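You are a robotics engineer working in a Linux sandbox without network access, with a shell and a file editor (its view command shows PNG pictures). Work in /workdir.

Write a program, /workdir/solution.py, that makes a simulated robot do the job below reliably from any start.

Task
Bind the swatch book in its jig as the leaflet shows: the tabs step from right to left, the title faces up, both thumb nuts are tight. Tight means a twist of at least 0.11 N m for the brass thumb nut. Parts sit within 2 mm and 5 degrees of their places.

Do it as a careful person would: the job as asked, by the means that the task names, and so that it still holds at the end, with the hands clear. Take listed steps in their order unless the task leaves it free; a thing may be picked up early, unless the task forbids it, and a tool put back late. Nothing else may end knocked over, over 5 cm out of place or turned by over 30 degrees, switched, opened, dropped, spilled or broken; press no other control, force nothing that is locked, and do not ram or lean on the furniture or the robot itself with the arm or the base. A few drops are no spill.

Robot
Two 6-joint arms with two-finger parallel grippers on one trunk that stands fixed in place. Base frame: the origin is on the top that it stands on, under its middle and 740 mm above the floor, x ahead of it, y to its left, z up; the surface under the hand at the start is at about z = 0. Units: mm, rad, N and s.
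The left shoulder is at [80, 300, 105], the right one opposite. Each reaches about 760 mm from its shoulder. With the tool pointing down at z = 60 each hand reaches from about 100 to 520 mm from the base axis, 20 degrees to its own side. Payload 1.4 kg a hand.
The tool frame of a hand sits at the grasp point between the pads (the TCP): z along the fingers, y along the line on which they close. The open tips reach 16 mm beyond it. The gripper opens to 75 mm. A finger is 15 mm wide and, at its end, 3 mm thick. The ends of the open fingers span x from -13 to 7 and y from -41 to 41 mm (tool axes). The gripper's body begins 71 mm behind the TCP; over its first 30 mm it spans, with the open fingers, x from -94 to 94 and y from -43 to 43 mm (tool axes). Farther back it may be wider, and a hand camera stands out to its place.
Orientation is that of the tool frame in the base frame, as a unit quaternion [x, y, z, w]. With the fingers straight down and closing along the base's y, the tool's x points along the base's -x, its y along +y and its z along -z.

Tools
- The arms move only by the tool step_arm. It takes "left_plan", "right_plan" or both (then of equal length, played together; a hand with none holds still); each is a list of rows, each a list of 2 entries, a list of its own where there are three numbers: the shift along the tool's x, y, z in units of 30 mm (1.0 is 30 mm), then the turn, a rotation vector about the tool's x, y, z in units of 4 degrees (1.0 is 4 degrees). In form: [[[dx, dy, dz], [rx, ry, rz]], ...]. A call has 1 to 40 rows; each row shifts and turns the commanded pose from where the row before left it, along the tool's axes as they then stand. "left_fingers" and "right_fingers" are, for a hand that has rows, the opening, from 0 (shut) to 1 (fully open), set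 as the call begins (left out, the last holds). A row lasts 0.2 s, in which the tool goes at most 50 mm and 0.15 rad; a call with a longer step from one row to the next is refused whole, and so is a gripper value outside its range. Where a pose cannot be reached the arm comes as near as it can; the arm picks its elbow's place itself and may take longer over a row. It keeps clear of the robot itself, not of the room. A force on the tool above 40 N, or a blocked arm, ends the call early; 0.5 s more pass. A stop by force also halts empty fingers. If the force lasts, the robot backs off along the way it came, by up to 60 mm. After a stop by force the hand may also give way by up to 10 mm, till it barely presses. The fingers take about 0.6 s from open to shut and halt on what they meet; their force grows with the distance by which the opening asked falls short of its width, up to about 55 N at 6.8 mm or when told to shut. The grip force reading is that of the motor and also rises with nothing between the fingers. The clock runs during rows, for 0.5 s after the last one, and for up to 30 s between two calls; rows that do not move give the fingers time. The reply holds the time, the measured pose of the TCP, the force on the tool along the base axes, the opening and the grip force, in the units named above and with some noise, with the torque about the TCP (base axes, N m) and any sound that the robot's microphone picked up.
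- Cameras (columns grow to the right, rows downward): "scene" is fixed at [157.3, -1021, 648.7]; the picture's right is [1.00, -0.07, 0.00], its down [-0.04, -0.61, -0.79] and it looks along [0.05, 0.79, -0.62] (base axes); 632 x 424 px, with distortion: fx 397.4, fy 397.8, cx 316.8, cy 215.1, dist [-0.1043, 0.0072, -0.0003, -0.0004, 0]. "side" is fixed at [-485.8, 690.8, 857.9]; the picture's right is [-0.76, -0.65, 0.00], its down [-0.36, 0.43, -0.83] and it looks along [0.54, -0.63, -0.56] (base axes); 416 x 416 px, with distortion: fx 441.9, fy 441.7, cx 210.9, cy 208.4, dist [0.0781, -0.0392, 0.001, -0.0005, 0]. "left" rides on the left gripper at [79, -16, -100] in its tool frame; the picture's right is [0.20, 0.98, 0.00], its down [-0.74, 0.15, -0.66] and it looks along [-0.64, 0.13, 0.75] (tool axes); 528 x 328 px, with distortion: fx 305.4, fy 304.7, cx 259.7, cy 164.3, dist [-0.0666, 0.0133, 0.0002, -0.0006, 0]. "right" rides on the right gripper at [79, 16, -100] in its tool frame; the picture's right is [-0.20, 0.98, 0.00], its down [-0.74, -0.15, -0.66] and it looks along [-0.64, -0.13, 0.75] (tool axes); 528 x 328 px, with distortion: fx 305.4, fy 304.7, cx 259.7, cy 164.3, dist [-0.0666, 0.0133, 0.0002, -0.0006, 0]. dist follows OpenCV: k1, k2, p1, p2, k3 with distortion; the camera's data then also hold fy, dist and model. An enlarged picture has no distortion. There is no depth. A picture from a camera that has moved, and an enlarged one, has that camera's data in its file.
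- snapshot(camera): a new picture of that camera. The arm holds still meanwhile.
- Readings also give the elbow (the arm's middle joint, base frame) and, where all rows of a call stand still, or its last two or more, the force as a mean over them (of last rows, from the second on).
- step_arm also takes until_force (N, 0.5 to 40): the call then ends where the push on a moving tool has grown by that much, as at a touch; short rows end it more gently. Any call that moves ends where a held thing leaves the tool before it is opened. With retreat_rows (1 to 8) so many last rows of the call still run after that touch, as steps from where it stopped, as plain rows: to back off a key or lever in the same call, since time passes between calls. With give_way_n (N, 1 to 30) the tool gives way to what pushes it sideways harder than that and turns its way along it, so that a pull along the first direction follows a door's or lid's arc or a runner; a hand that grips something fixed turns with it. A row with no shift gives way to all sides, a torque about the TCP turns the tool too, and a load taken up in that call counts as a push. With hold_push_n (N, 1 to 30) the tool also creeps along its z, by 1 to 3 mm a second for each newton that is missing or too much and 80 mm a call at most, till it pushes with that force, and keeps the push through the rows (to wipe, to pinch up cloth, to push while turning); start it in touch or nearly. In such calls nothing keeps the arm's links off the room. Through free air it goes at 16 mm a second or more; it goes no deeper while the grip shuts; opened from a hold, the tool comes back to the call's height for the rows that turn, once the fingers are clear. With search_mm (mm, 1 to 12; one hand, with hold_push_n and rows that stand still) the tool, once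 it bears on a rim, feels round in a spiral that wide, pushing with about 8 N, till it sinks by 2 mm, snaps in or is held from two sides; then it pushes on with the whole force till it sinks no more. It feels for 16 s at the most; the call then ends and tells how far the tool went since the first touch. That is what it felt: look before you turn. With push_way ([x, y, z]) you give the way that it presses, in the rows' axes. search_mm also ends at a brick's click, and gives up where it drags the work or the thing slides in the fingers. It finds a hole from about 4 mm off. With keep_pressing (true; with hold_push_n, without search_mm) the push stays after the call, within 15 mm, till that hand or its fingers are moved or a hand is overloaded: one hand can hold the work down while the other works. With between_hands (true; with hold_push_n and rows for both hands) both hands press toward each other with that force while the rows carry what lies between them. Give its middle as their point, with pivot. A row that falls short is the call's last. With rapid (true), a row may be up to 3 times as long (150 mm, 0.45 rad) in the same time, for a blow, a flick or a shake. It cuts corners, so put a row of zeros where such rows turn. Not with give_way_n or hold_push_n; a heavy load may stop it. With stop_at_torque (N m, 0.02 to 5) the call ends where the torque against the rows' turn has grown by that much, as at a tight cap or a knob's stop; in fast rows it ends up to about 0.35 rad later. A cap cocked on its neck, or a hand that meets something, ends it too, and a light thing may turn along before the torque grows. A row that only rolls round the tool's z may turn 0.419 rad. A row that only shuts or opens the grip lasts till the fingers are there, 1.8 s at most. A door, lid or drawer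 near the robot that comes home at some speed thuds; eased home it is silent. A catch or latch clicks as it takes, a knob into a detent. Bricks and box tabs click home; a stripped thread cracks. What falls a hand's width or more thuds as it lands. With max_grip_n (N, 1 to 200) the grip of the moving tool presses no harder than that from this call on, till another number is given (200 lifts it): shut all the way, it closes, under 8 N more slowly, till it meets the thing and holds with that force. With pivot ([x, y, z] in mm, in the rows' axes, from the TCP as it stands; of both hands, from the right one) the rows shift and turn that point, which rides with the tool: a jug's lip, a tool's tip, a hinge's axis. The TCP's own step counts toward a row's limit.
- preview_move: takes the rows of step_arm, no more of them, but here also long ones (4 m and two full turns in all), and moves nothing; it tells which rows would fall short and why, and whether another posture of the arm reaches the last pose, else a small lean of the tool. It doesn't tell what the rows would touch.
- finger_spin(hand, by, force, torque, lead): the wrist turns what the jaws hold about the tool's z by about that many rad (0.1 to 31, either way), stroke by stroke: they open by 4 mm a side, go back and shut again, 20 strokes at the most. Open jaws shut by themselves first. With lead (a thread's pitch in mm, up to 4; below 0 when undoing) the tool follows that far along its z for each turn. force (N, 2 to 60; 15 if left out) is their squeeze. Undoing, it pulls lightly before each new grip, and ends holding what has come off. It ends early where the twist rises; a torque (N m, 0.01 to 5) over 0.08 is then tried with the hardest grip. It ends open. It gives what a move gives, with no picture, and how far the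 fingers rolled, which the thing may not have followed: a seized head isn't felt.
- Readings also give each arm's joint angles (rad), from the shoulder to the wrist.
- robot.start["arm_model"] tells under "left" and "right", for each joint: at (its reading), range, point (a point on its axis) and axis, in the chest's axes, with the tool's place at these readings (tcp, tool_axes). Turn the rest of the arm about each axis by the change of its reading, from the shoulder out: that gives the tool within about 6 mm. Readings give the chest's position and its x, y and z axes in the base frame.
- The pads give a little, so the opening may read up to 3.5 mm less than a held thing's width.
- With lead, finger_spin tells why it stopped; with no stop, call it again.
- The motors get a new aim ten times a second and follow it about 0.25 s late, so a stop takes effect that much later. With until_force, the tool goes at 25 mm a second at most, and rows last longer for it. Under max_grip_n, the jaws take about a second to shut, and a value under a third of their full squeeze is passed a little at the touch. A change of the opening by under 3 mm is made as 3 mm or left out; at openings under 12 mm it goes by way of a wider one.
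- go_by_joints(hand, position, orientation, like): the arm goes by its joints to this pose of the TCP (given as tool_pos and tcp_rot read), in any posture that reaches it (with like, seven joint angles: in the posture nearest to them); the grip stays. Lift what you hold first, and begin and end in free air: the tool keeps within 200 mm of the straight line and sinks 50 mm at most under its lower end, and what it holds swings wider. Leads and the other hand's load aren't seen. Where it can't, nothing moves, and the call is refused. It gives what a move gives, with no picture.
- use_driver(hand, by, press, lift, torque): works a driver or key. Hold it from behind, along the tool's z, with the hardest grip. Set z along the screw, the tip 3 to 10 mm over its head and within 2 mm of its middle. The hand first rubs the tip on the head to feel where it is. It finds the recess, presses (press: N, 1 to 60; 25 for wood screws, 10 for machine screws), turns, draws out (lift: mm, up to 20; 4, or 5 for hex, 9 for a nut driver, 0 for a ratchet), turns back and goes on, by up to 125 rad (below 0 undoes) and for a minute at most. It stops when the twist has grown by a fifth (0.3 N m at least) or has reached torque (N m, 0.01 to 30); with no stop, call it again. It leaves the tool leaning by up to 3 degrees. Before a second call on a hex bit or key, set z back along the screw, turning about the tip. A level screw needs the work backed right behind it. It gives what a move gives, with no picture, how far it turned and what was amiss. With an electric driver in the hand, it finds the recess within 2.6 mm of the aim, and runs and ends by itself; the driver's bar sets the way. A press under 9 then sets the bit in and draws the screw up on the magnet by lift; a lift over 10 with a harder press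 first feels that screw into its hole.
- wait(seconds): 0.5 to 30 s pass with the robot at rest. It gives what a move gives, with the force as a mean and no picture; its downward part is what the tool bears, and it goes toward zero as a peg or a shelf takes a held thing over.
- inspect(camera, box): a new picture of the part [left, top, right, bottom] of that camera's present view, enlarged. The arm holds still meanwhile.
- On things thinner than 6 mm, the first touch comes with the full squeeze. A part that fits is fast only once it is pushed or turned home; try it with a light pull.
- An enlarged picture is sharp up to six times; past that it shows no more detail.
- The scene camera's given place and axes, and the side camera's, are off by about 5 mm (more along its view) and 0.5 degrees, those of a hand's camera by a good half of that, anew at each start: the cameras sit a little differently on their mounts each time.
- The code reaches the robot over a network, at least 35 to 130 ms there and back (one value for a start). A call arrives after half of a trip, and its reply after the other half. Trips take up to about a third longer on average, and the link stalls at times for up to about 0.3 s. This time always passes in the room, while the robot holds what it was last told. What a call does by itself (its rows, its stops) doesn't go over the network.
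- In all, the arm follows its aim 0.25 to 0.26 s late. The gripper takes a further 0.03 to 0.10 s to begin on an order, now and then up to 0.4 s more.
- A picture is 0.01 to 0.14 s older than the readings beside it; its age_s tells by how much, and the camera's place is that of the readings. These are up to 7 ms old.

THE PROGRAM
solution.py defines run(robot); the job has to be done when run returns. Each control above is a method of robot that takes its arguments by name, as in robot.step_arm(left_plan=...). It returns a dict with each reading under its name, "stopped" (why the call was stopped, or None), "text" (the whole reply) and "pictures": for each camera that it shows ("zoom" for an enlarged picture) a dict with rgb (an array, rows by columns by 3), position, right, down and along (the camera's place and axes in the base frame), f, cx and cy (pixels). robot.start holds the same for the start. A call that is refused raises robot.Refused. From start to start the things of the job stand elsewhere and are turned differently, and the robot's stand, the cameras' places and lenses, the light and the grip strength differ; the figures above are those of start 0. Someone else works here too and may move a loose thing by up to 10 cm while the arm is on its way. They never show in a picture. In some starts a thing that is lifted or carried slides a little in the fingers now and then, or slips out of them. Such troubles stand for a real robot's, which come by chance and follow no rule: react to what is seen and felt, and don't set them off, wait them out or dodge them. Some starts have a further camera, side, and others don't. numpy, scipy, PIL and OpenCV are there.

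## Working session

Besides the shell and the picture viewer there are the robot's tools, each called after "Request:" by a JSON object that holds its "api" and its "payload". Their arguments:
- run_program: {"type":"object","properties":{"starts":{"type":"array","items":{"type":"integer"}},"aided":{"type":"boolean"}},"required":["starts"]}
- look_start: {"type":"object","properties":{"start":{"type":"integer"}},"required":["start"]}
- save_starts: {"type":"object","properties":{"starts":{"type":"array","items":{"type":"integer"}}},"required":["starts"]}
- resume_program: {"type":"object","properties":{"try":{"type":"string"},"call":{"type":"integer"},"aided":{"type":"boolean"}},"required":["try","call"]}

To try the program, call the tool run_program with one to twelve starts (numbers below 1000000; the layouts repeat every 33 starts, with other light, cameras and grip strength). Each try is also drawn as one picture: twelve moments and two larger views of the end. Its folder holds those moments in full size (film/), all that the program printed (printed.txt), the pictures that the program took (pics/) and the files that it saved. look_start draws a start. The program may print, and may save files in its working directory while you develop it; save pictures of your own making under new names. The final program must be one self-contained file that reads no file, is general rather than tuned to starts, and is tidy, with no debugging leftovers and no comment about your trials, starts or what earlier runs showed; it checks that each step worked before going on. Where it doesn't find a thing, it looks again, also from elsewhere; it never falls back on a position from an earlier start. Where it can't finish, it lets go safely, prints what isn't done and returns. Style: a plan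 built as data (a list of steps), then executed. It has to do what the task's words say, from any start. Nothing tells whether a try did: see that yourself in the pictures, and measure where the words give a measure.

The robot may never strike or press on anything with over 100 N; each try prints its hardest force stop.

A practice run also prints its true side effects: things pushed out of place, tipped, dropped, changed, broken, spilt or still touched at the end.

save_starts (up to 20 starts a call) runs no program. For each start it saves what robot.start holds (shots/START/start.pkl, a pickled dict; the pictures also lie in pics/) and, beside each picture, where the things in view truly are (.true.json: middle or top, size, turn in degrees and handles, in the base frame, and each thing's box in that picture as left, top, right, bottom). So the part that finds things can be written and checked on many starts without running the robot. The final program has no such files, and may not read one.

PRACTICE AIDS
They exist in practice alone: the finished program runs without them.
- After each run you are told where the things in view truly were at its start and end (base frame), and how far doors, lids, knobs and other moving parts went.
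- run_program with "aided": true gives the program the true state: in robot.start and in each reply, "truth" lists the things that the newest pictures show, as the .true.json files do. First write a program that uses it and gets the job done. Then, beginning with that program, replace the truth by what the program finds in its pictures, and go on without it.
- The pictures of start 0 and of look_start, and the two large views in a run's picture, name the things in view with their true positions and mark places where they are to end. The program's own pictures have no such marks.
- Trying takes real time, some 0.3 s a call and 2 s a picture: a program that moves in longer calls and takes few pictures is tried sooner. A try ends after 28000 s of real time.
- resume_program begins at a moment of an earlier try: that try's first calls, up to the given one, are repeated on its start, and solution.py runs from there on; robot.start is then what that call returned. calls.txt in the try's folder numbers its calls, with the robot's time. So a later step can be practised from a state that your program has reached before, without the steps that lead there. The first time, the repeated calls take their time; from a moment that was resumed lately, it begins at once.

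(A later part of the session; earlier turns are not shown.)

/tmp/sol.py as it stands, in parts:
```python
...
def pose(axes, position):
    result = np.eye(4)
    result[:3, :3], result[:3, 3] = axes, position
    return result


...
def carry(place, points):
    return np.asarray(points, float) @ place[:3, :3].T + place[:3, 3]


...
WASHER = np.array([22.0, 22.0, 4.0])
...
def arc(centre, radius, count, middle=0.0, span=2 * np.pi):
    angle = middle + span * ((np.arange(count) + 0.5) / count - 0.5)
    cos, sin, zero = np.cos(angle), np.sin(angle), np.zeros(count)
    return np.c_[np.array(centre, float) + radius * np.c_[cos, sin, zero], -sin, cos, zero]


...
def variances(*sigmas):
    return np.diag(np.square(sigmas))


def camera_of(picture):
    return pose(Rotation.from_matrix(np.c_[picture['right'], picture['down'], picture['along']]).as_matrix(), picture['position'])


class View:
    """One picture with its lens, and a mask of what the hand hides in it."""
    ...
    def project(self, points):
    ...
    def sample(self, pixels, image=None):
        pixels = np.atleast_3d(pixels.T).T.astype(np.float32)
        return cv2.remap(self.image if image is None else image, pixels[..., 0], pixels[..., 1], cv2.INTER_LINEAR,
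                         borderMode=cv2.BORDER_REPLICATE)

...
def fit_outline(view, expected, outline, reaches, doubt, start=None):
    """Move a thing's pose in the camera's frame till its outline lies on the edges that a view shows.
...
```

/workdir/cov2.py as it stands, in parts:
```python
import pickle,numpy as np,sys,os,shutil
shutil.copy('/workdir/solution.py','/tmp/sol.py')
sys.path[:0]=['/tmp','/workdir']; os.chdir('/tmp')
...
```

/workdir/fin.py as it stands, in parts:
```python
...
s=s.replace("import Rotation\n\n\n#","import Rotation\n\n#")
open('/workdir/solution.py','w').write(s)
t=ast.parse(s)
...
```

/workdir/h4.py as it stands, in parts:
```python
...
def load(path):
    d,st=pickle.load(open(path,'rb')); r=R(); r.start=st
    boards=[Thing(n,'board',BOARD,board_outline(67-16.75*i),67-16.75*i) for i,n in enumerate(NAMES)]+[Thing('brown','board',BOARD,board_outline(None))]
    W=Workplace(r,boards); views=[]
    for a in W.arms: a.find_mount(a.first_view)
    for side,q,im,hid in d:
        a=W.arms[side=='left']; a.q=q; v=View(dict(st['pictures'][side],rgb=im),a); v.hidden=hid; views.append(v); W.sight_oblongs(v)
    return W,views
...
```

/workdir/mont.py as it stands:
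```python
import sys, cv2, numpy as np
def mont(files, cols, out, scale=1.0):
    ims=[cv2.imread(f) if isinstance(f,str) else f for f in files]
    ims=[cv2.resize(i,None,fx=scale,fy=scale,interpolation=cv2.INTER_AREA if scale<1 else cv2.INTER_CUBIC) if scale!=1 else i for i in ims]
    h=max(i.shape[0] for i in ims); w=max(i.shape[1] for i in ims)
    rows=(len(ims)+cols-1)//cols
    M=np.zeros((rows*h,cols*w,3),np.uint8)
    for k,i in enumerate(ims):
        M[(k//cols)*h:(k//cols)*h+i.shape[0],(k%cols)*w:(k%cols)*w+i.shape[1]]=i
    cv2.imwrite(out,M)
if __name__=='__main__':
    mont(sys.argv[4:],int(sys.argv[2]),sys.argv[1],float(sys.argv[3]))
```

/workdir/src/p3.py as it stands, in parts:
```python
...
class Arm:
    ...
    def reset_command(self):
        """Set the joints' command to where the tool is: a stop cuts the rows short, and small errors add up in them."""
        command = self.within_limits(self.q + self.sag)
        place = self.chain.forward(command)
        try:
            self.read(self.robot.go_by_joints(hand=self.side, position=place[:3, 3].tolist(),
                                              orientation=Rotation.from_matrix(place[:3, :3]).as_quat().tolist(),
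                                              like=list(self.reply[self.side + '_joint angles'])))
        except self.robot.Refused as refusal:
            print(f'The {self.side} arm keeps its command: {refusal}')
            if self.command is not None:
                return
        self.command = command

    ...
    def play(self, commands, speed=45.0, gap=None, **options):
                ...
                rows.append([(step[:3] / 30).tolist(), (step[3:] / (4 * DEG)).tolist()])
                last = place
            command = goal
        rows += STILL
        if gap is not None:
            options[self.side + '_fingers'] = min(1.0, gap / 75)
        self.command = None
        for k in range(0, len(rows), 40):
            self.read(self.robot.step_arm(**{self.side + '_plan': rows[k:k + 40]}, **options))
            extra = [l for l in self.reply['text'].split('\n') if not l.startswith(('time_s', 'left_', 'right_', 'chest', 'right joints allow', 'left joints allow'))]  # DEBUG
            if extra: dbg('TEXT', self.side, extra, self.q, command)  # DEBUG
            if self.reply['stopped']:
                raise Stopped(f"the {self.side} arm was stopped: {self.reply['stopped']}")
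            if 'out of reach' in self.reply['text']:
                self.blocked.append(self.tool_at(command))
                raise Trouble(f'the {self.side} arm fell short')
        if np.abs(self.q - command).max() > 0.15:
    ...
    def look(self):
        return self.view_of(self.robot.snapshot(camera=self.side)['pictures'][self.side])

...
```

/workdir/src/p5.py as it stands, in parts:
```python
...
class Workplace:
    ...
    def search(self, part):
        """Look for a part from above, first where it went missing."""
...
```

```bash
cd /workdir; ls runs/050_start151 | head; ls runs/050_start151/pics | grep png | wc -l; ls runs/050_start151/pics | grep png | sed -n 150,260p | tr '\n' ' '; echo; awk '{print $1,$2,$4}' runs/050_start151/calls.txt | sed -n 480,720p | tr '\n' ';' | sed 's/step_arm/S/g; s/inspect/I/g; s/snapshot/P/g; s/go_by_joints/J/g'
```

```text
calls.txt
film
film.png
pics
printed.txt
solution.py
507
1225_left.png 1227_left.png 1229_left.png 1231_left.png 1233_left.png 1235_left.png 1237_left.png 1240_zoom.png 1242_zoom.png 1246_right.png 1248_right.png 1250_right.png 1252_right.png 1254_right.png 1256_right.png 1258_right.png 1260_right.png 1262_right.png 1264_right.png 1266_right.png 1268_right.png 1270_right.png 1272_right.png 1274_right.png 1278_left.png 127_right.png 1280_left.png 1282_left.png 1284_left.png 1286_left.png 1288_left.png 1290_left.png 1292_left.png 1294_left.png 1296_left.png 1298_left.png 1301_zoom.png 1303_zoom.png 131_right.png 133_right.png 135_right.png 144_right.png 146_right.png 147_zoom.png 148_zoom.png 150_zoom.png 159_right.png 163_right.png 172_right.png 176_right.png 178_right.png 180_right.png 188_right.png 190_right.png 191_zoom.png 192_zoom.png 195_zoom.png 198_right.png 202_right.png 212_right.png 217_right.png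 219_right.png 221_right.png 229_right.png 231_right.png 232_zoom.png 233_zoom.png 235_zoom.png 239_right.png 244_right.png 251_right.png 255_right.png 257_right.png 264_right.png 266_right.png 267_zoom.png 268_zoom.png 271_zoom.png 274_right.png 277_right.png 279_right.png 283_right.png 291_right.png 295_left.png 297_left.png 300_left.png 306_left.png 318_right.png 320_right.png 327_right.png 329_right.png 330_zoom.png 331_zoom.png 333_zoom.png 338_right.png 344_right.png 351_right.png 354_right.png 356_right.png 365_right.png 367_right.png 368_zoom.png 369_zoom.png 371_zoom.png 373_right.png 378_right.png 384_right.png 388_right.png 390_right.png 392_right.png 394_right.png 
480 902.4 S;481 904.0 S;482 904.0 I;483 904.1 P;484 905.9 S;485 907.4 S;486 909.0 S;487 910.6 S;488 913.0 S;489 915.5 S;490 915.6 I;491 917.7 S;492 917.8 I;493 920.1 S;494 921.7 S;495 923.2 S;496 929.0 S;497 929.1 P;498 937.7 S;499 937.8 P;500 946.5 S;501 947.3 S;502 947.5 P;503 949.6 S;504 949.6 P;505 954.5 S;506 954.5 P;507 956.4 S;508 956.4 P;509 958.4 S;510 958.4 P;511 960.3 S;512 960.3 P;513 962.2 S;514 962.3 P;515 964.3 S;516 964.3 P;517 966.4 S;518 966.5 P;519 969.3 S;520 969.3 P;521 972.6 S;522 972.7 P;523 975.4 S;524 975.6 P;525 978.1 S;526 978.2 P;527 980.4 S;528 980.4 P;529 982.4 S;530 982.5 P;531 990.8 S;532 990.9 P;533 992.9 S;534 993.0 P;535 997.2 S;536 1002.4 S;537 1002.4 P;538 1004.4 S;539 1004.5 P;540 1006.5 S;541 1006.5 P;542 1008.5 S;543 1008.5 P;544 1010.4 S;545 1010.5 P;546 1012.5 S;547 1012.5 P;548 1014.8 S;549 1014.8 P;550 1017.5 S;551 1017.6 P;552 1019.7 S;553 1019.9 P;554 1028.2 S;555 1028.3 P;556 1030.6 S;557 1030.6 P;558 1037.8 S;559 1044.6 S;560 1044.6 I;561 1046.5 S;562 1046.5 I;563 1056.0 S;564 1056.0 I;565 1057.1 J;566 1063.1 S;567 1063.1 I;568 1065.9 S;569 1066.0 I;570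 1067.8 S;571 1069.4 S;572 1071.0 S;573 1072.5 S;574 1074.1 S;575 1075.8 S;576 1080.4 S;577 1080.5 I;578 1080.6 P;579 1080.7 I;580 1083.9 S;581 1087.5 S;582 1087.5 I;583 1087.6 P;584 1091.5 S;585 1091.6 I;586 1091.7 P;587 1095.5 S;588 1095.5 I;589 1095.6 P;590 1097.4 S;591 1099.2 S;592 1099.2 I;593 1099.3 P;594 1102.2 S;595 1104.3 S;596 1104.4 I;597 1104.5 P;598 1104.6 I;599 1107.6 S;600 1111.4 S;601 1111.5 I;602 1111.5 P;603 1115.4 S;604 1115.4 I;605 1115.5 P;606 1117.3 S;607 1119.1 S;608 1120.7 S;609 1122.3 S;610 1123.8 S;611 1123.9 I;612 1124.0 P;613 1125.6 S;614 1127.2 S;615 1128.7 S;616 1130.3 S;617 1132.7 S;618 1135.2 S;619 1135.3 I;620 1137.2 S;621 1137.3 I;622 1142.8 S;623 1142.8 P;624 1144.6 S;625 1144.7 P;626 1146.5 S;627 1146.6 P;628 1148.5 S;629 1148.6 P;630 1150.6 S;631 1150.6 P;632 1152.6 S;633 1152.7 P;634 1154.8 S;635 1154.9 P;636 1157.1 S;637 1157.1 P;638 1159.6 S;639 1159.7 P;640 1162.2 S;641 1162.2 P;642 1164.4 S;643 1164.5 P;644 1166.6 S;645 1166.7 P;646 1168.8 S;647 1168.8 P;648 1177.4 S;649 1177.4 P;650 1179.6 S;651 1179.7 P;652 1183.8 S;653 1188.8 S;654 1188.9 P;655 1190.8 S;656 1190.8 P;657 1192.7 S;658 1192.8 P;659 1194.7 S;660 1194.7 P;661 1196.6 S;662 1196.7 P;663 1198.5 S;664 1198.6 P;665 1200.7 S;666 1200.8 P;667 1202.9 S;668 1203.0 P;669 1205.1 S;670 1205.2 P;671 1213.9 S;672 1213.9 P;673 1216.1 S;674 1216.2 P;675 1222.8 S;676 1230.0 S;677 1230.0 I;678 1231.9 S;679 1231.9 I;680 1235.5 S;681 1237.3 S;682 1241.9 S;683 1241.9 P;684 1243.7 S;685 1243.8 P;686 1245.6 S;687 1245.7 P;688 1247.6 S;689 1247.7 P;690 1249.7 S;691 1249.7 P;692 1251.6 S;693 1251.7 P;694 1253.8 S;695 1253.9 P;696 1256.1 S;697 1256.2 P;698 1258.6 S;699 1258.6 P;700 1260.8 S;701 1260.9 P;702 1263.1 S;703 1263.2 P;704 1265.3 S;705 1265.4 P;706 1267.4 S;707 1267.5 P;708 1276.0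 S;709 1276.1 P;710 1278.4 S;711 1278.5 P;712 1282.7 S;713 1287.8 S;714 1287.9 P;715 1289.9 S;716 1289.9 P;717 1291.9 S;718 1291.9 P;719 1293.8 S;720 1293.9 P;
```

View /workdir/runs/050_start151/film.png

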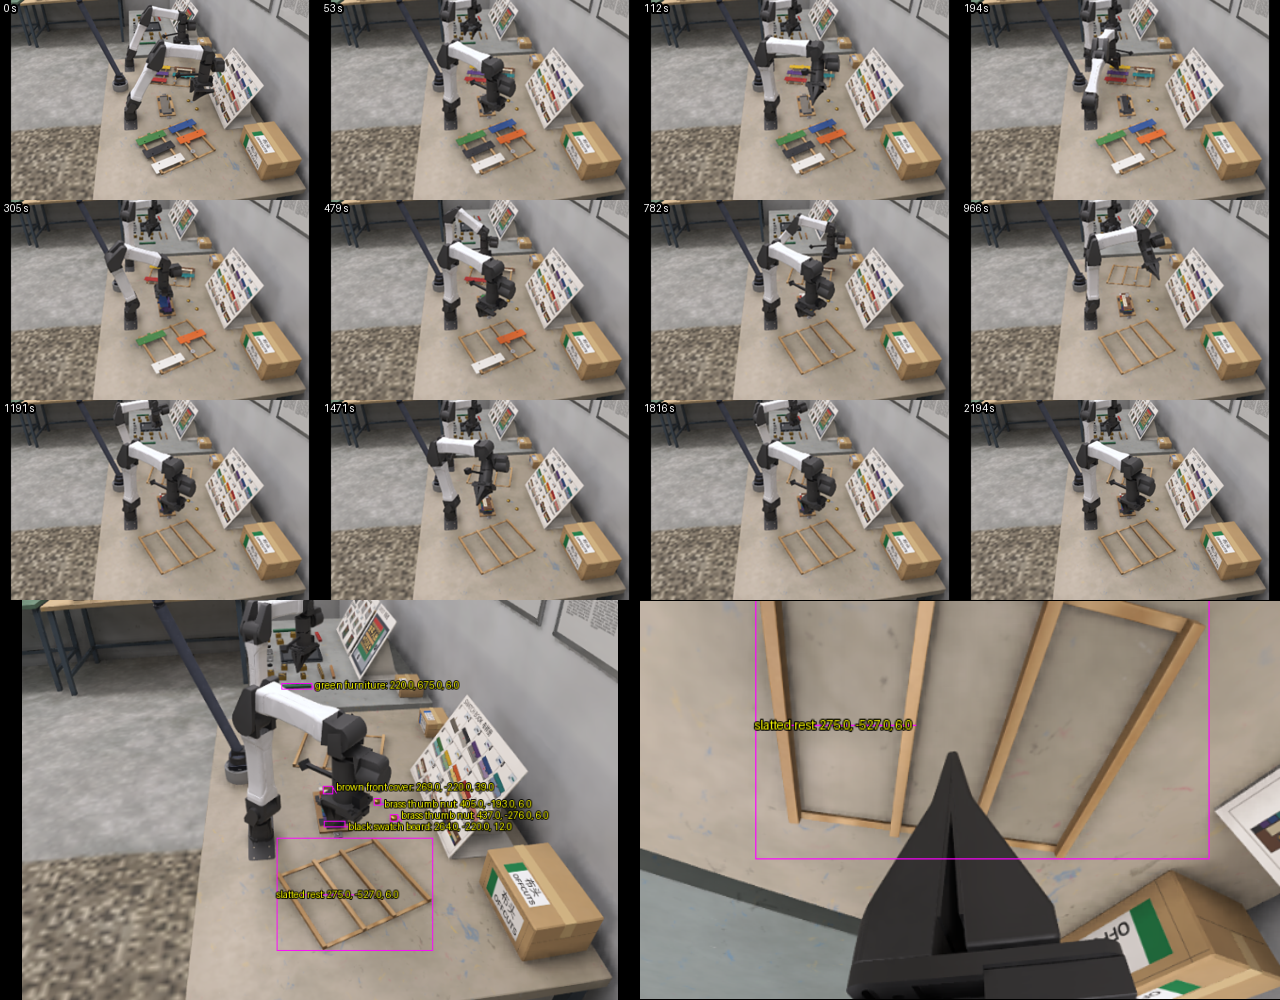

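```bash
cd /workdir && awk '{print $1,$2,$4}' runs/050_start151/calls.txt | sed -n 450,493p | tr '\n' ';' | sed 's/step_arm/S/g; s/inspect/I/g; s/snapshot/P/g; s/go_by_joints/J/g'; echo; ls runs/050_start151/pics | grep png | sort -n | awk -F_ '$1>440 && $1<560' | tr '\n' ' '
```

```text
450 850.8 P;451 852.6 S;452 854.2 S;453 855.7 S;454 855.8 P;455 857.4 S;456 858.9 S;457 860.5 S;458 862.9 S;459 862.9 P;460 864.0 J;461 870.1 S;462 870.2 I;463 874.0 S;464 874.1 I;465 875.7 S;466 877.2 S;467 878.8 S;468 880.4 S;469 882.9 S;470 887.5 S;471 887.6 I;472 887.6 P;473 887.8 I;474 891.4 S;475 895.0 S;476 898.6 S;477 898.6 I;478 898.7 P;479 900.6 S;480 902.4 S;481 904.0 S;482 904.0 I;483 904.1 P;484 905.9 S;485 907.4 S;486 909.0 S;487 910.6 S;488 913.0 S;489 915.5 S;490 915.6 I;491 917.7 S;492 917.8 I;493 920.1 S;
442_right.png 443_zoom.png 444_zoom.png 446_zoom.png 449_right.png 454_right.png 460_right.png 465_left.png 467_left.png 474_left.png 484_right.png 486_right.png 492_right.png 494_right.png 495_zoom.png 496_zoom.png 498_zoom.png 500_right.png 504_right.png 509_right.png 513_zoom.png 515_zoom.png 522_zoom.png 523_right.png 524_zoom.png 528_zoom.png 529_right.png 533_zoom.png 534_right.png 541_zoom.png 544_zoom.png 549_right.png 551_right.png 554_right.png 556_right.png 558_right.png 
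```

```bash
cd /workdir && P=runs/050_start151/pics; python3 mont.py v/m.png 3 1 $P/522_zoom.png $P/523_right.png $P/524_zoom.png $P/528_zoom.png $P/529_right.png $P/533_zoom.png $P/534_right.png $P/541_zoom.png $P/544_zoom.png; python3 -c "
from PIL import Image
print(Image.open('/workdir/v/m.png').size, Image.open('/workdir/runs/050_start151/pics/522_zoom.png').size)"
```

```text
(1584, 984) (528, 328)
```

View /workdir/v/m.png

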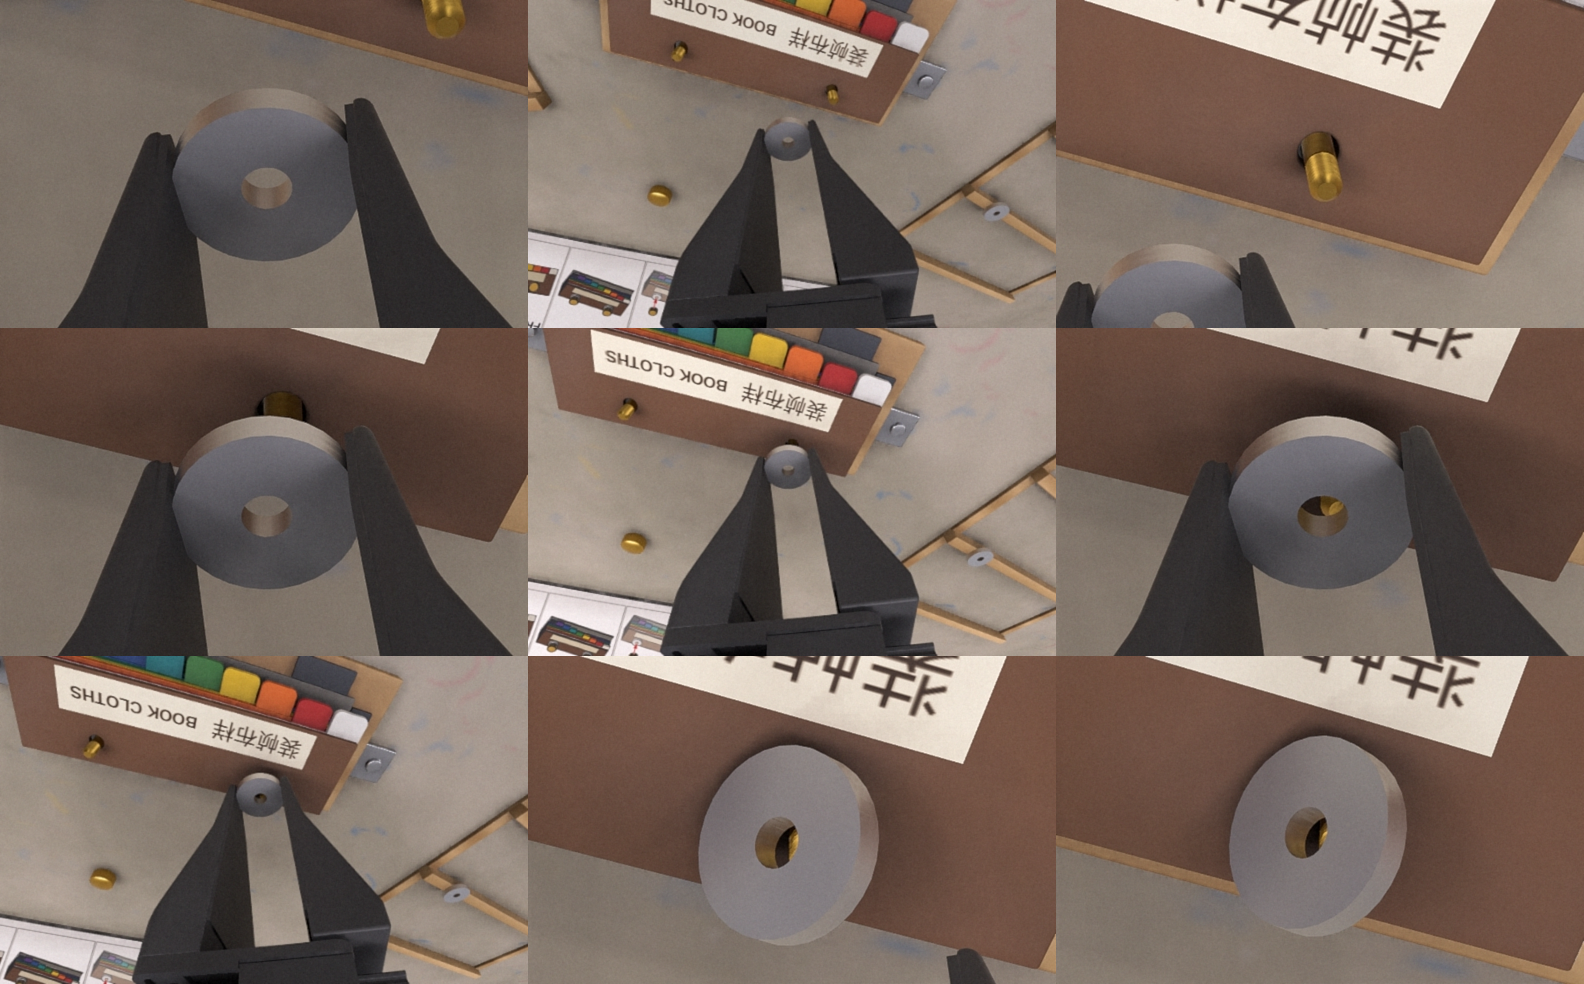

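```bash
cd /workdir && for d in runs/04[6789]_start*; do echo "== $d"; awk '/CK (first|second) washer/{f=1} /CK first nut/{f=0} f && /on posts|  rel|TROUBLE/' $d/log.txt | cut -c1-120; done
```

```text
== runs/046_start69
== runs/047_start102
133   on posts [ 0.02 -0.3 ] 43.36 0.2 [5.4, 6.4, 1.8]
133   rel [ 0.02 -0.3 ] 0.38 [5.4, 6.4, 1.8]
142   on posts [-0.36 -0.28] 43.45 0.23 [4.0, -7.6, 0.5]
142   rel [-0.35 -0.4 ] 0.51 [4.8, -5.4, 5.6]
== runs/047_start104
123   on posts [0.19 0.33] 44.83 0.14 [-0.4, -0.5, 2.5]
123   rel [ 0.29 -0.12] -0.48 [0.7, -1.4, 3.3]
132   on posts [0.08 0.03] 45.17 0.18 [0.5, -1.1, 2.8]
132   rel [ 0.47 -0.18] -0.1 [0.7, -0.8, 2.9]
== runs/047_start110
124   on posts [0.05 0.  ] 45.03 0.29 [-0.2, -0.3, 2.2]
124   rel [0.   0.02] -0.32 [0.5, -0.5, 2.3]
133   on posts [-0.31  0.05] 44.16 0.14 [0.5, -0.2, 3.2]
133   rel [0.16 0.33] -0.61 [0.0, -0.2, 2.7]
== runs/047_start119
== runs/047_start126
140   on posts [-0.76 -0.38] 42.43 0.19 [4.9, 8.2, 3.3]
140   rel [-0.76 -0.38] -0.07 [4.9, 8.2, 3.3]
149   on posts [-0.36 -0.07] 43.97 0.27 [0.8, -0.5, 2.0]
149   rel [-0.59  0.37] -0.0 [1.4, -0.2, 3.8]
== runs/047_start130
139   on posts [0.04 0.54] 43.83 0.13 [1.5, -0.5, 2.7]
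139   rel [0.13 0.85] 0.03 [0.4, -0.8, 2.5]
147   on posts [-0.09 -0.16] 44.61 0.28 [0.0, -1.4, 2.5]
147   rel [ 0.23 -0.36] -0.33 [-0.3, -0.8, 2.3]
== runs/048_start109
120   on posts [-0.37  0.48] 44.3 0.28 [1.7, 0.4, 3.1]
120   rel [-0.71  0.6 ] 0.28 [0.7, -0.1, 2.9]
130   on posts [-0.07  0.04] 43.89 0.26 [-0.6, -1.0, 2.9]
130   rel [-0.41  0.16] -0.35 [0.7, -1.0, 3.0]
== runs/048_start112
128   on posts [-0.13 -0.01] 44.64 0.32 [0.6, -0.5, 2.5]
128   rel [-0.24 -0.15] -0.13 [-0.1, -0.3, 2.3]
136   on posts [0.17 0.44] 43.15 0.14 [5.3, -6.6, 3.0]
136   rel [-0.04  0.38] 0.43 [4.6, -7.9, 1.3]
== runs/048_start113
118   on posts [-0.72  0.18] 43.86 0.2 [1.4, -0.8, 3.2]
118   rel [-0.72  0.18] 0.02 [1.4, -0.8, 3.2]
126   on posts [0.07 0.46] 43.96 0.33 [-0.2, -1.0, 2.3]
126   rel [0.43 0.25] 0.1 [0.3, -0.4, 1.8]
== runs/048_start114
126   on posts [0.06 0.17] 44.68 0.27 [1.1, 0.5, 2.4]
126   rel [-0.06  0.24] -0.36 [1.2, -1.2, 1.6]
136   on posts [-0.04  0.32] 43.78 0.09 [0.5, -0.3, 3.1]
136   rel [-0.04  0.32] -0.61 [0.5, -0.3, 3.1]
== runs/048_start116
129   on posts [ 0.34 -0.24] 44.77 0.18 [0.9, -1.1, 2.2]
129   rel [-0.69 -0.5 ] -0.66 [0.7, -0.9, 2.7]
138   on posts [0.31 0.1 ] 44.21 0.37 [-0.3, -1.9, 3.4]
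138   rel [-0.89 -0.38] -0.92 [-0.6, -1.2, 1.7]
== runs/048_start117
124   on posts [-0.05  0.44] 44.89 0.83 [0.3, -0.6, 3.3]
124   rel [0.12 0.21] -0.37 [0.9, -1.4, 2.3]
132   on posts [-0.17  0.43] 44.43 0.31 [0.8, 0.2, 3.0]
132   rel [0.39 0.24] 0.34 [0.5, -1.4, 3.2]
== runs/048_start118
== runs/048_start121
120   on posts [-0.38 -0.03] 44.36 0.16 [0.5, -0.6, 2.6]
120   rel [-0.58  0.01] -0.13 [0.0, -0.8, 3.1]
128   on posts [-0.49  0.04] 43.96 0.48 [-0.5, -0.5, 2.1]
128   rel [-0.49  0.04] 0.31 [-0.5, -0.5, 2.1]
== runs/048_start122
127   on posts [-0.61  0.41] 44.65 0.31 [1.5, -0.6, 2.1]
127   rel [-0.19  0.64] -0.53 [0.5, 0.0, 2.9]
137   on posts [0.12 0.43] 44.34 0.13 [0.3, -0.8, 2.5]
137   rel [0.12 0.43] -0.74 [0.3, -0.8, 2.5]
== runs/048_start143
124   on posts [0.34 0.33] 44.67 0.45 [1.6, -0.1, 1.8]
124   rel [0.44 0.28] 0.3 [0.8, -0.6, 3.0]
133   on posts [0.41 0.37] 44.66 0.28 [0.9, -0.6, 2.5]
133   rel [0.46 0.12] 0.44 [0.9, -1.7, 2.4]
== runs/048_start152
154   on posts [ 0.38 -0.07] 44.63 0.54 [0.1, 0.0, 3.2]
154   rel [ 0.54 -0.08] -0.18 [1.3, -1.5, 2.2]
155 TROUBLE second washer 0 no arm can bring the second washer to the jig
155 TROUBLE second washer 1 no arm can bring the second washer to the jig
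155 TROUBLE second washer 2 no arm can bring the second washer to the jig
155 TROUBLE second washer 3 no arm can bring the second washer to the jig
155 TROUBLE second washer 4 no arm can bring the second washer to the jig
155 TROUBLE second washer 5 no arm can bring the second washer to the jig
155 TROUBLE second washer 6 no arm can bring the second washer to the jig
155 TROUBLE second washer 7 no arm can bring the second washer to the jig
155 TROUBLE second washer 8 no arm can bring the second washer to the jig
155 TROUBLE second washer 9 no arm can bring the second washer to the jig
== runs/048_start159
133   on posts [-0.24 -0.23] 43.14 0.37 [5.1, 7.9, 0.8]
133   rel [ 0.06 -0.01] 0.44 [5.9, 7.4, 2.3]
143   on posts [-0.12 -0.27] 43.85 0.01 [1.6, -0.8, 3.5]
143   rel [ 0.14 -0.23] -0.12 [0.9, 0.1, 2.5]
== runs/049_start152
11   on posts [0.59 0.18] 43.3 0.3 [0.7, -0.4, 2.3]
11   rel [0.6  0.48] 0.24 [-0.3, -1.7, 2.5]
```

```bash
cd /workdir && cat > wz.py <<'E'
import glob,os,sys,json,cv2,numpy as np,shutil
shutil.copy('/workdir/solution.py','/tmp/sol.py')
sys.path[:0]=['/tmp','/workdir']; os.chdir('/tmp')
from sol import *
class A: q=None
tiles=[]
for d in sorted(glob.glob('/workdir/runs/04[789]_*')+glob.glob('/workdir/runs/050_*')):
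    fs={int(os.path.basename(f).split('_')[0]):f for f in glob.glob(d+'/pics/*.png')}
    for n in sorted(fs):
        if 'zoom' in fs[n] and n+1 in fs and ('right' in fs[n+1] or 'left' in fs[n+1]):
            im=cv2.imread(fs[n])[...,::-1]; c=im[215:240,230:300].reshape(-1,3).mean(0)
            if c[2]<c[0]*0.85: continue
            p=json.load(open(fs[n][:-4]+'.json')); p['rgb']=im; v=View(p,A)
            cam=camera_of(p); best=None
            for z in (-6,0,6):
                pl=pose(cam[:3,:3].T,(0,0,141+z)); pl[:2,3]=(v.size/2-v.centre)/v.focal*(141+z)
                f=fit_outline(v,pl,washer_outline,(3,1.5,.7,.5),variances(3,3,5,.08,.08,.01))
                if best is None or f.count>best.count: best=f
            if best.share<.6: continue
            pts=np.vstack([arc((0,0,WASHER[2]),r,int(8*r))[:,:3] for r in (.5,1,1.5)])
            px=v.project(carry(best.place,pts)); y=v.sample(px,v.yellowness).ravel()
            u=px.mean(0).astype(int); t=np.ascontiguousarray(im[u[1]-50:u[1]+50,u[0]-50:u[0]+50,::-1])
            if t.shape!=(100,100,3): continue
            cv2.putText(t,'%s %d'%(d.split('start')[1],n),(1,10),0,.38,(255,255,255)); cv2.putText(t,'%.0f %.0f %.0f'%tuple(np.percentile(y,(10,25,50))),(1,96),0,.42,(0,255,0))
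            tiles.append((np.percentile(y,25),t))
tiles=[t for _,t in sorted(tiles,key=lambda a:-a[0])]; print(len(tiles))
tiles=tiles[:112]
while len(tiles)%14: tiles.append(0*tiles[0])
cv2.imwrite('/workdir/v/m.png',np.vstack([np.hstack(tiles[k:k+14]) for k in range(0,len(tiles),14)]))
E
python3 wz.py
```

```text
186
```

View /workdir/v/m.png

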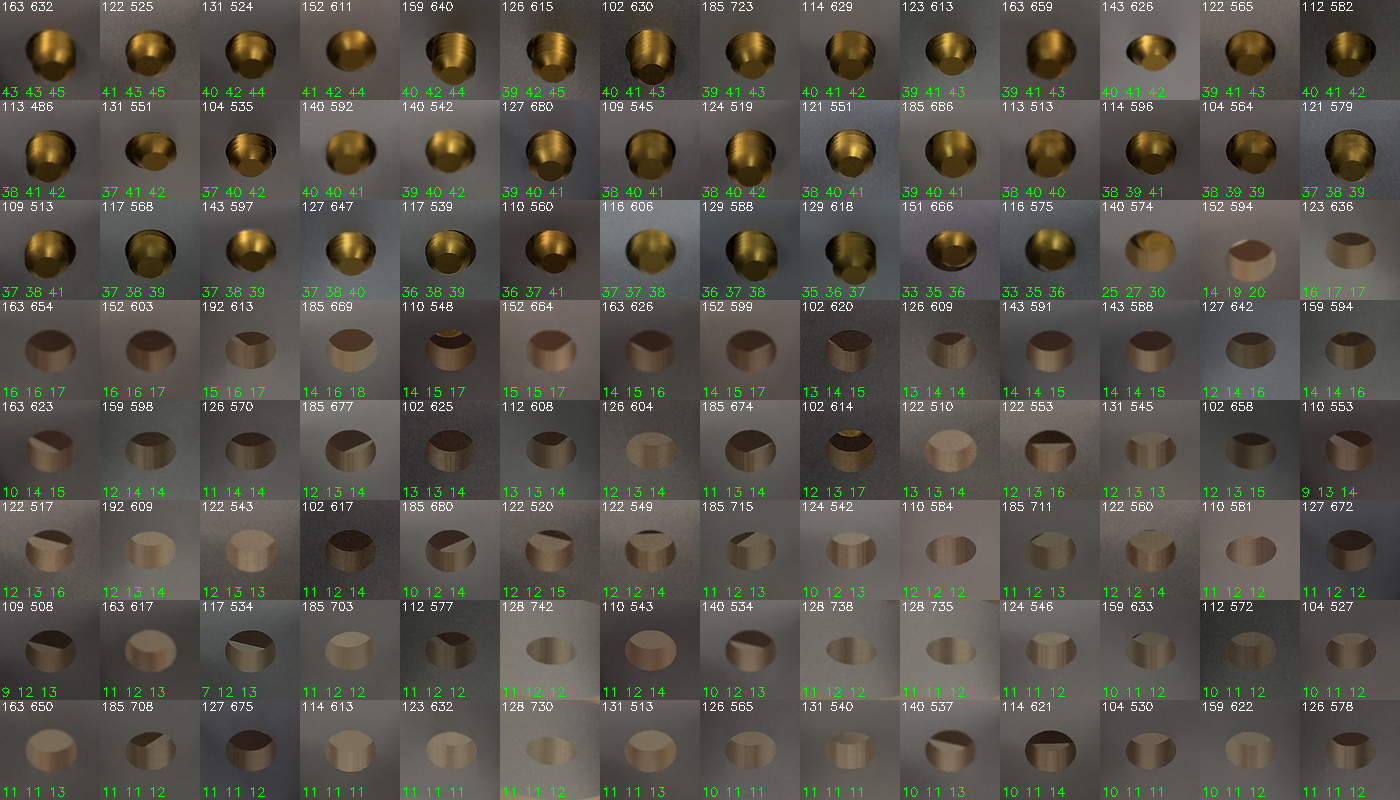

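```bash
cd /workdir && python3 - <<'E'
import json
for s,ns in ((151,(528,533,648,641,645,660,666)),(140,(571,574,587,592,537,542))):
    for n in ns:
        try: print(s,n,json.load(open(f'/workdir/runs/050_start{s}/pics/{n}_zoom.json'))['position'])
        except Exception as e: pass
E
cat > wz2.py <<'E'
import glob,os,sys,json,cv2,numpy as np,shutil
shutil.copy('/workdir/solution.py','/tmp/sol.py')
sys.path[:0]=['/tmp','/workdir']; os.chdir('/tmp')
from sol import *
class A: q=None
tiles=[]
for d in sorted(glob.glob('/workdir/runs/04[0-9]_*')+glob.glob('/workdir/runs/050_*')):
    fs={int(os.path.basename(f).split('_')[0]):f for f in glob.glob(d+'/pics/*.png')}
    for n in sorted(fs):
        if 'zoom' in fs[n] and n+1 in fs and ('right' in fs[n+1] or 'left' in fs[n+1]):
            im=cv2.imread(fs[n])[...,::-1]; c=im[225:245,230:300].reshape(-1,3).mean(0)
            if c[2]<c[0]*0.6: continue
            p=json.load(open(fs[n][:-4]+'.json')); p['rgb']=im; v=View(p,A)
            if (v.yellowness[150:215,235:295]>22).sum()<60: continue
            cam=camera_of(p); best=None
            for z in (-6,0,6):
              for dy in (-3,0,3):
                pl=pose(cam[:3,:3].T,(0,0,141+z)); pl[:2,3]=(v.size/2-v.centre)/v.focal*(141+z)+(0,dy)
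                f=fit_outline(v,pl,washer_outline,(3,1.5,.7,.5),variances(3,3,5,.08,.08,.01))
                if best is None or f.count>best.count: best=f
            if best.share<.6: continue
            def ring(rs): 
                px=v.project(carry(best.place,np.vstack([arc((0,0,WASHER[2]),r,12)[:,:3] for r in rs]))); return px,v.sample(px,v.yellowness).ravel()
            px,y=ring((.7,1.4)); y=y-np.median(ring((7,))[1])
            u=px.mean(0).astype(int); t=np.ascontiguousarray(im[u[1]-50:u[1]+50,u[0]-50:u[0]+50,::-1])
            if t.shape!=(100,100,3): continue
            cv2.putText(t,'%s %d'%(d.split('start')[1],n),(1,10),0,.38,(255,255,255)); cv2.putText(t,'%.0f %.0f %.0f'%tuple(np.percentile(y,(10,25,50))),(1,96),0,.42,(0,255,0))
            tiles.append((np.percentile(y,25),t))
tiles=[t for _,t in sorted(tiles,key=lambda a:-a[0])]; print(len(tiles))
tiles=tiles[:126]
while len(tiles)%14: tiles.append(0*tiles[0])
cv2.imwrite('/workdir/v/m.png',np.vstack([np.hstack(tiles[k:k+14]) for k in range(0,len(tiles),14)]))
E
python3 wz2.py
```

```text
151 528 [196.2, -203.6, 170.0]
151 533 [195.9, -203.5, 162.1]
151 666 [199.3, -199.6, 157.5]
140 574 [205.9, -256.3, 170.8]
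140 587 [207.3, -254.9, 175.6]
140 592 [207.7, -254.7, 163.9]
140 537 [208.8, -203.5, 175.5]
140 542 [208.9, -203.0, 164.8]
68
```

View /workdir/v/m.png

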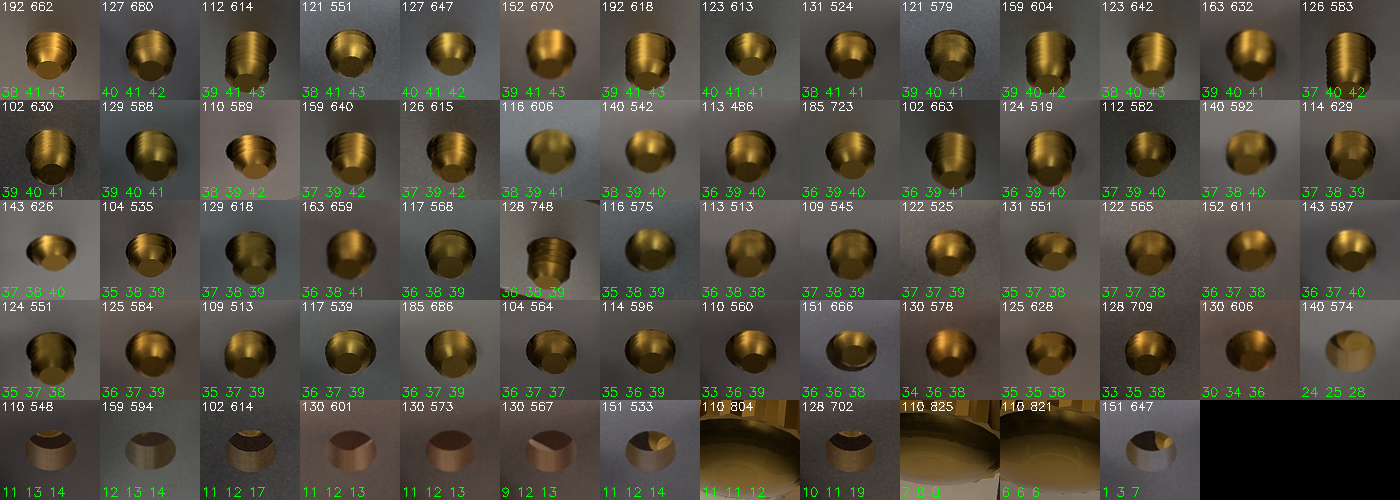

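```bash
cd /workdir && python3 - <<'E'
import glob,re,numpy as np
rows=[]
for f in sorted(glob.glob('runs/04[2-9]_*/log.txt')):
    tag=None; on=None
    for l in open(f):
        m=re.search(r'CK (.*) call',l)
        if m and m[1] not in('trouble','set'): tag=m[1]
        m=re.search(r'on posts \[(.*?)\] (\S+) (\S+) \[(.*)\]',l)
        if m and ('board' in tag or 'cover' in tag):
            on=[f.split('/')[1],tag,float(m[2]),float(m[3]),float(m[4].split(',')[2]),None,None]; rows.append(on)
        m=re.search(r'  rel \[(.*?)\] (\S+) \[(.*)\]',l)
        if m and ('board' in tag or 'cover' in tag): on[5]=float(m[2]); on[6]=float(m[3].split(',')[2])
print(len(rows))
ent=[r for r in rows if r[5] is not None]
print('entered z',np.percentile([r[2] for r in ent],(0,5,50,95,99,100)),'rel',np.percentile([r[5] for r in ent],(0,5,50,95,99,100)))
for r in rows:
    if r[5] is None or r[2]>45.6 or r[5]>0.6: print(r)
E
```

```text
381
entered z [39.66   42.8625 44.19   45.0925 45.899  47.91  ] rel [-2.2300e+00 -1.0075e+00  2.0000e-02  7.6250e-01  2.7925e+00  2.1280e+01]
['042_start67', 'teal board', 44.01, 0.2, 2.6, 1.3, 11.3]
['042_start67', 'orange board', 53.46, 0.52, 6.5, None, None]
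['042_start67', 'orange board', 55.38, 0.98, 10.3, None, None]
['042_start67', 'orange board', 53.82, 0.87, 7.4, None, None]
['042_start67', 'orange board', 53.75, 0.31, 7.2, None, None]
['042_start69', 'teal board', 54.02, 0.16, 7.6, None, None]
['042_start69', 'teal board', 53.08, 1.39, 11.7, None, None]
['042_start69', 'teal board', 52.11, 0.73, 9.6, None, None]
['042_start69', 'teal board', 51.49, 1.0, 11.2, None, None]
['042_start69', 'teal board', 51.52, 1.11, 9.3, None, None]
['042_start70', 'orange board', 50.15, 0.99, 8.0, None, None]
['042_start71', 'teal board', 43.87, 0.59, 1.9, 1.17, 11.2]
['042_start71', 'orange board', 49.79, 0.27, 7.3, None, None]
['042_start71', 'orange board', 54.17, 0.81, 10.8, None, None]
['042_start72', 'blue board', 43.61, 0.17, 2.9, 0.96, 12.1]
['042_start72', 'teal board', 54.69, 0.15, 10.3, None, None]
['042_start72', 'teal board', 54.92, 0.54, 9.7, None, None]
['042_start72', 'teal board', 54.96, 0.12, 9.7, None, None]
['042_start72', 'teal board', 53.09, 0.18, 6.5, None, None]
['042_start72', 'green board', 53.02, 1.09, 7.0, None, None]
['042_start72', 'green board', 52.12, 2.53, 7.6, None, None]
['042_start72', 'green board', 53.67, 0.38, 7.1, None, None]
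['042_start72', 'green board', 51.64, 1.9, 8.5, None, None]
['042_start72', 'green board', 52.93, 0.36, 6.0, None, None]
['042_start73', 'purple board', 49.96, 0.15, 5.9, None, None]
['042_start73', 'purple board', 44.71, 0.59, 2.7, 0.69, 10.4]
['042_start73', 'blue board', 43.59, 0.8, 2.8, 1.18, 12.0]
['042_start73', 'teal board', 43.56, 0.12, 2.9, 2.18, 11.2]
['042_start73', 'orange board', 55.27, 1.35, 12.9, None, None]
['042_start73', 'orange board', 54.55, 1.28, 12.9, None, None]
['042_start73', 'orange board', 52.72, 1.03, 13.1, None, None]
['042_start73', 'orange board', 45.21, 2.46, 2.3, 0.77, 13.2]
['042_start74', 'teal board', 54.83, 0.59, 13.5, None, None]
['042_start74', 'orange board', 53.43, 0.93, 8.3, None, None]
['042_start74', 'orange board', 51.75, 1.18, 11.2, None, None]
['042_start74', 'orange board', 53.6, 0.66, 10.6, None, None]
['042_start74', 'orange board', 52.9, 0.87, 10.8, None, None]
['042_start74', 'orange board', 53.39, 0.47, 8.6, None, None]
['042_start74', 'orange board', 52.08, 0.04, 5.9, None, None]
['042_start74', 'orange board', 50.76, 0.45, 10.9, None, None]
['042_start74', 'orange board', 50.86, 0.31, 9.1, None, None]
['042_start74', 'orange board', 53.47, 0.36, 9.0, None, None]
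['042_start74', 'front cover', 49.17, 0.61, 5.7, None, None]
['042_start75', 'teal board', 53.33, 0.38, 6.4, None, None]
['042_start75', 'teal board', 53.98, 0.85, 5.6, None, None]
['042_start75', 'teal board', 53.98, 0.72, 8.2, None, None]
['042_start75', 'teal board', 54.62, 0.42, 5.7, None, None]
['042_start75', 'teal board', 53.49, 0.4, 7.5, None, None]
['042_start75', 'teal board', 51.06, 3.01, 10.9, None, None]
['042_start75', 'teal board', 52.83, 0.3, 6.9, None, None]
['042_start75', 'teal board', 50.92, 0.48, 6.6, None, None]
['042_start75', 'teal board', 50.9, 1.27, 10.0, None, None]
['042_start75', 'teal board', 51.38, 0.67, 9.6, None, None]
['042_start75', 'teal board', 50.59, 1.15, 11.7, None, None]
['042_start75', 'teal board', 51.16, 2.82, 8.4, None, None]
['042_start75', 'teal board', 50.9, 0.92, 8.8, None, None]
['042_start75', 'teal board', 51.92, 0.61, 9.2, None, None]
['042_start75', 'teal board', 51.35, 0.58, 10.7, None, None]
['042_start75', 'green board', 53.54, 0.69, 6.1, None, None]
['042_start75', 'green board', 43.75, 0.36, 2.8, 1.19, 8.3]
['042_start86', 'teal board', 47.64, 0.68, 6.2, 21.28, 18.5]
['042_start86', 'teal board', 47.91, 0.45, 6.4, 21.1, 15.8]
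['042_start86', 'orange board', 43.8, 1.23, 2.6, 0.92, 9.0]
['042_start93', 'teal board', 53.61, 0.18, 6.2, None, None]
['042_start93', 'teal board', 53.26, 0.23, 8.0, None, None]
['042_start93', 'teal board', 53.26, 0.07, 6.0, None, None]
['042_start93', 'teal board', 53.01, 0.12, 8.0, None, None]
['042_start93', 'teal board', 52.72, 0.17, 11.2, None, None]
['042_start93', 'teal board', 52.79, 0.33, 6.5, None, None]
['042_start93', 'teal board', 52.29, 0.68, 10.1, None, None]
['042_start93', 'teal board', 52.18, 0.12, 7.6, None, None]
['042_start93', 'teal board', 52.76, 0.71, 7.2, None, None]
['042_start93', 'teal board', 52.79, 0.21, 8.0, None, None]
['042_start93', 'teal board', 52.69, 0.64, 9.6, None, None]
['042_start93', 'teal board', 52.28, 0.53, 10.8, None, None]
['042_start93', 'teal board', 52.19, 0.23, 9.9, None, None]
['042_start93', 'teal board', 52.49, 0.55, 11.4, None, None]
['042_start93', 'teal board', 52.27, 0.19, 10.0, None, None]
['042_start93', 'teal board', 51.29, 0.63, 9.7, None, None]
['042_start93', 'teal board', 50.08, 0.19, 7.1, None, None]
['042_start93', 'teal board', 51.35, 0.26, 8.8, None, None]
['042_start93', 'teal board', 52.58, 0.29, 7.6, None, None]
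['042_start93', 'orange board', 54.02, 0.18, 7.3, None, None]
['042_start93', 'orange board', 53.06, 0.42, 10.9, None, None]
['042_start93', 'orange board', 53.78, 0.46, 8.8, None, None]
['042_start93', 'orange board', 53.03, 0.5, 7.4, None, None]
['042_start93', 'orange board', 53.52, 0.14, 7.9, None, None]
['042_start93', 'orange board', 54.0, 0.61, 7.8, None, None]
['042_start93', 'orange board', 52.58, 0.48, 6.7, None, None]
['042_start93', 'orange board', 53.31, 0.24, 5.9, None, None]
['042_start93', 'red board', 52.61, 0.29, 6.9, None, None]
['042_start97', 'purple board', 44.78, 0.37, 2.2, 2.69, 16.7]
['042_start97', 'yellow board', 44.92, 0.41, 2.8, 1.38, 17.5]
['042_start97', 'red board', 45.88, 1.89, 2.4, 0.14, 2.4]
['047_start104', 'green board', 50.21, 0.39, 8.6, None, None]
['047_start130', 'black board', 44.35, 0.59, 3.6, 1.59, 14.4]
['047_start130', 'red board', 45.66, 6.3, 3.6, None, None]
['047_start130', 'red board', 43.76, 0.39, 2.1, 4.74, 15.2]
['048_start112', 'black board', 42.64, 0.61, 1.3, 0.65, 7.2]
['048_start116', 'black board', 44.09, 0.55, 3.3, 0.97, 13.0]
['048_start117', 'black board', 43.52, 0.42, 2.4, 0.76, 9.9]
['048_start118', 'green board', 49.68, 0.53, 6.7, None, None]
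['048_start152', 'yellow board', 45.41, 3.41, 2.8, None, None]
['048_start152', 'yellow board', 56.4, 0.39, 17.1, None, None]
['048_start152', 'yellow board', 46.26, 3.82, 2.5, -0.97, 2.9]
```

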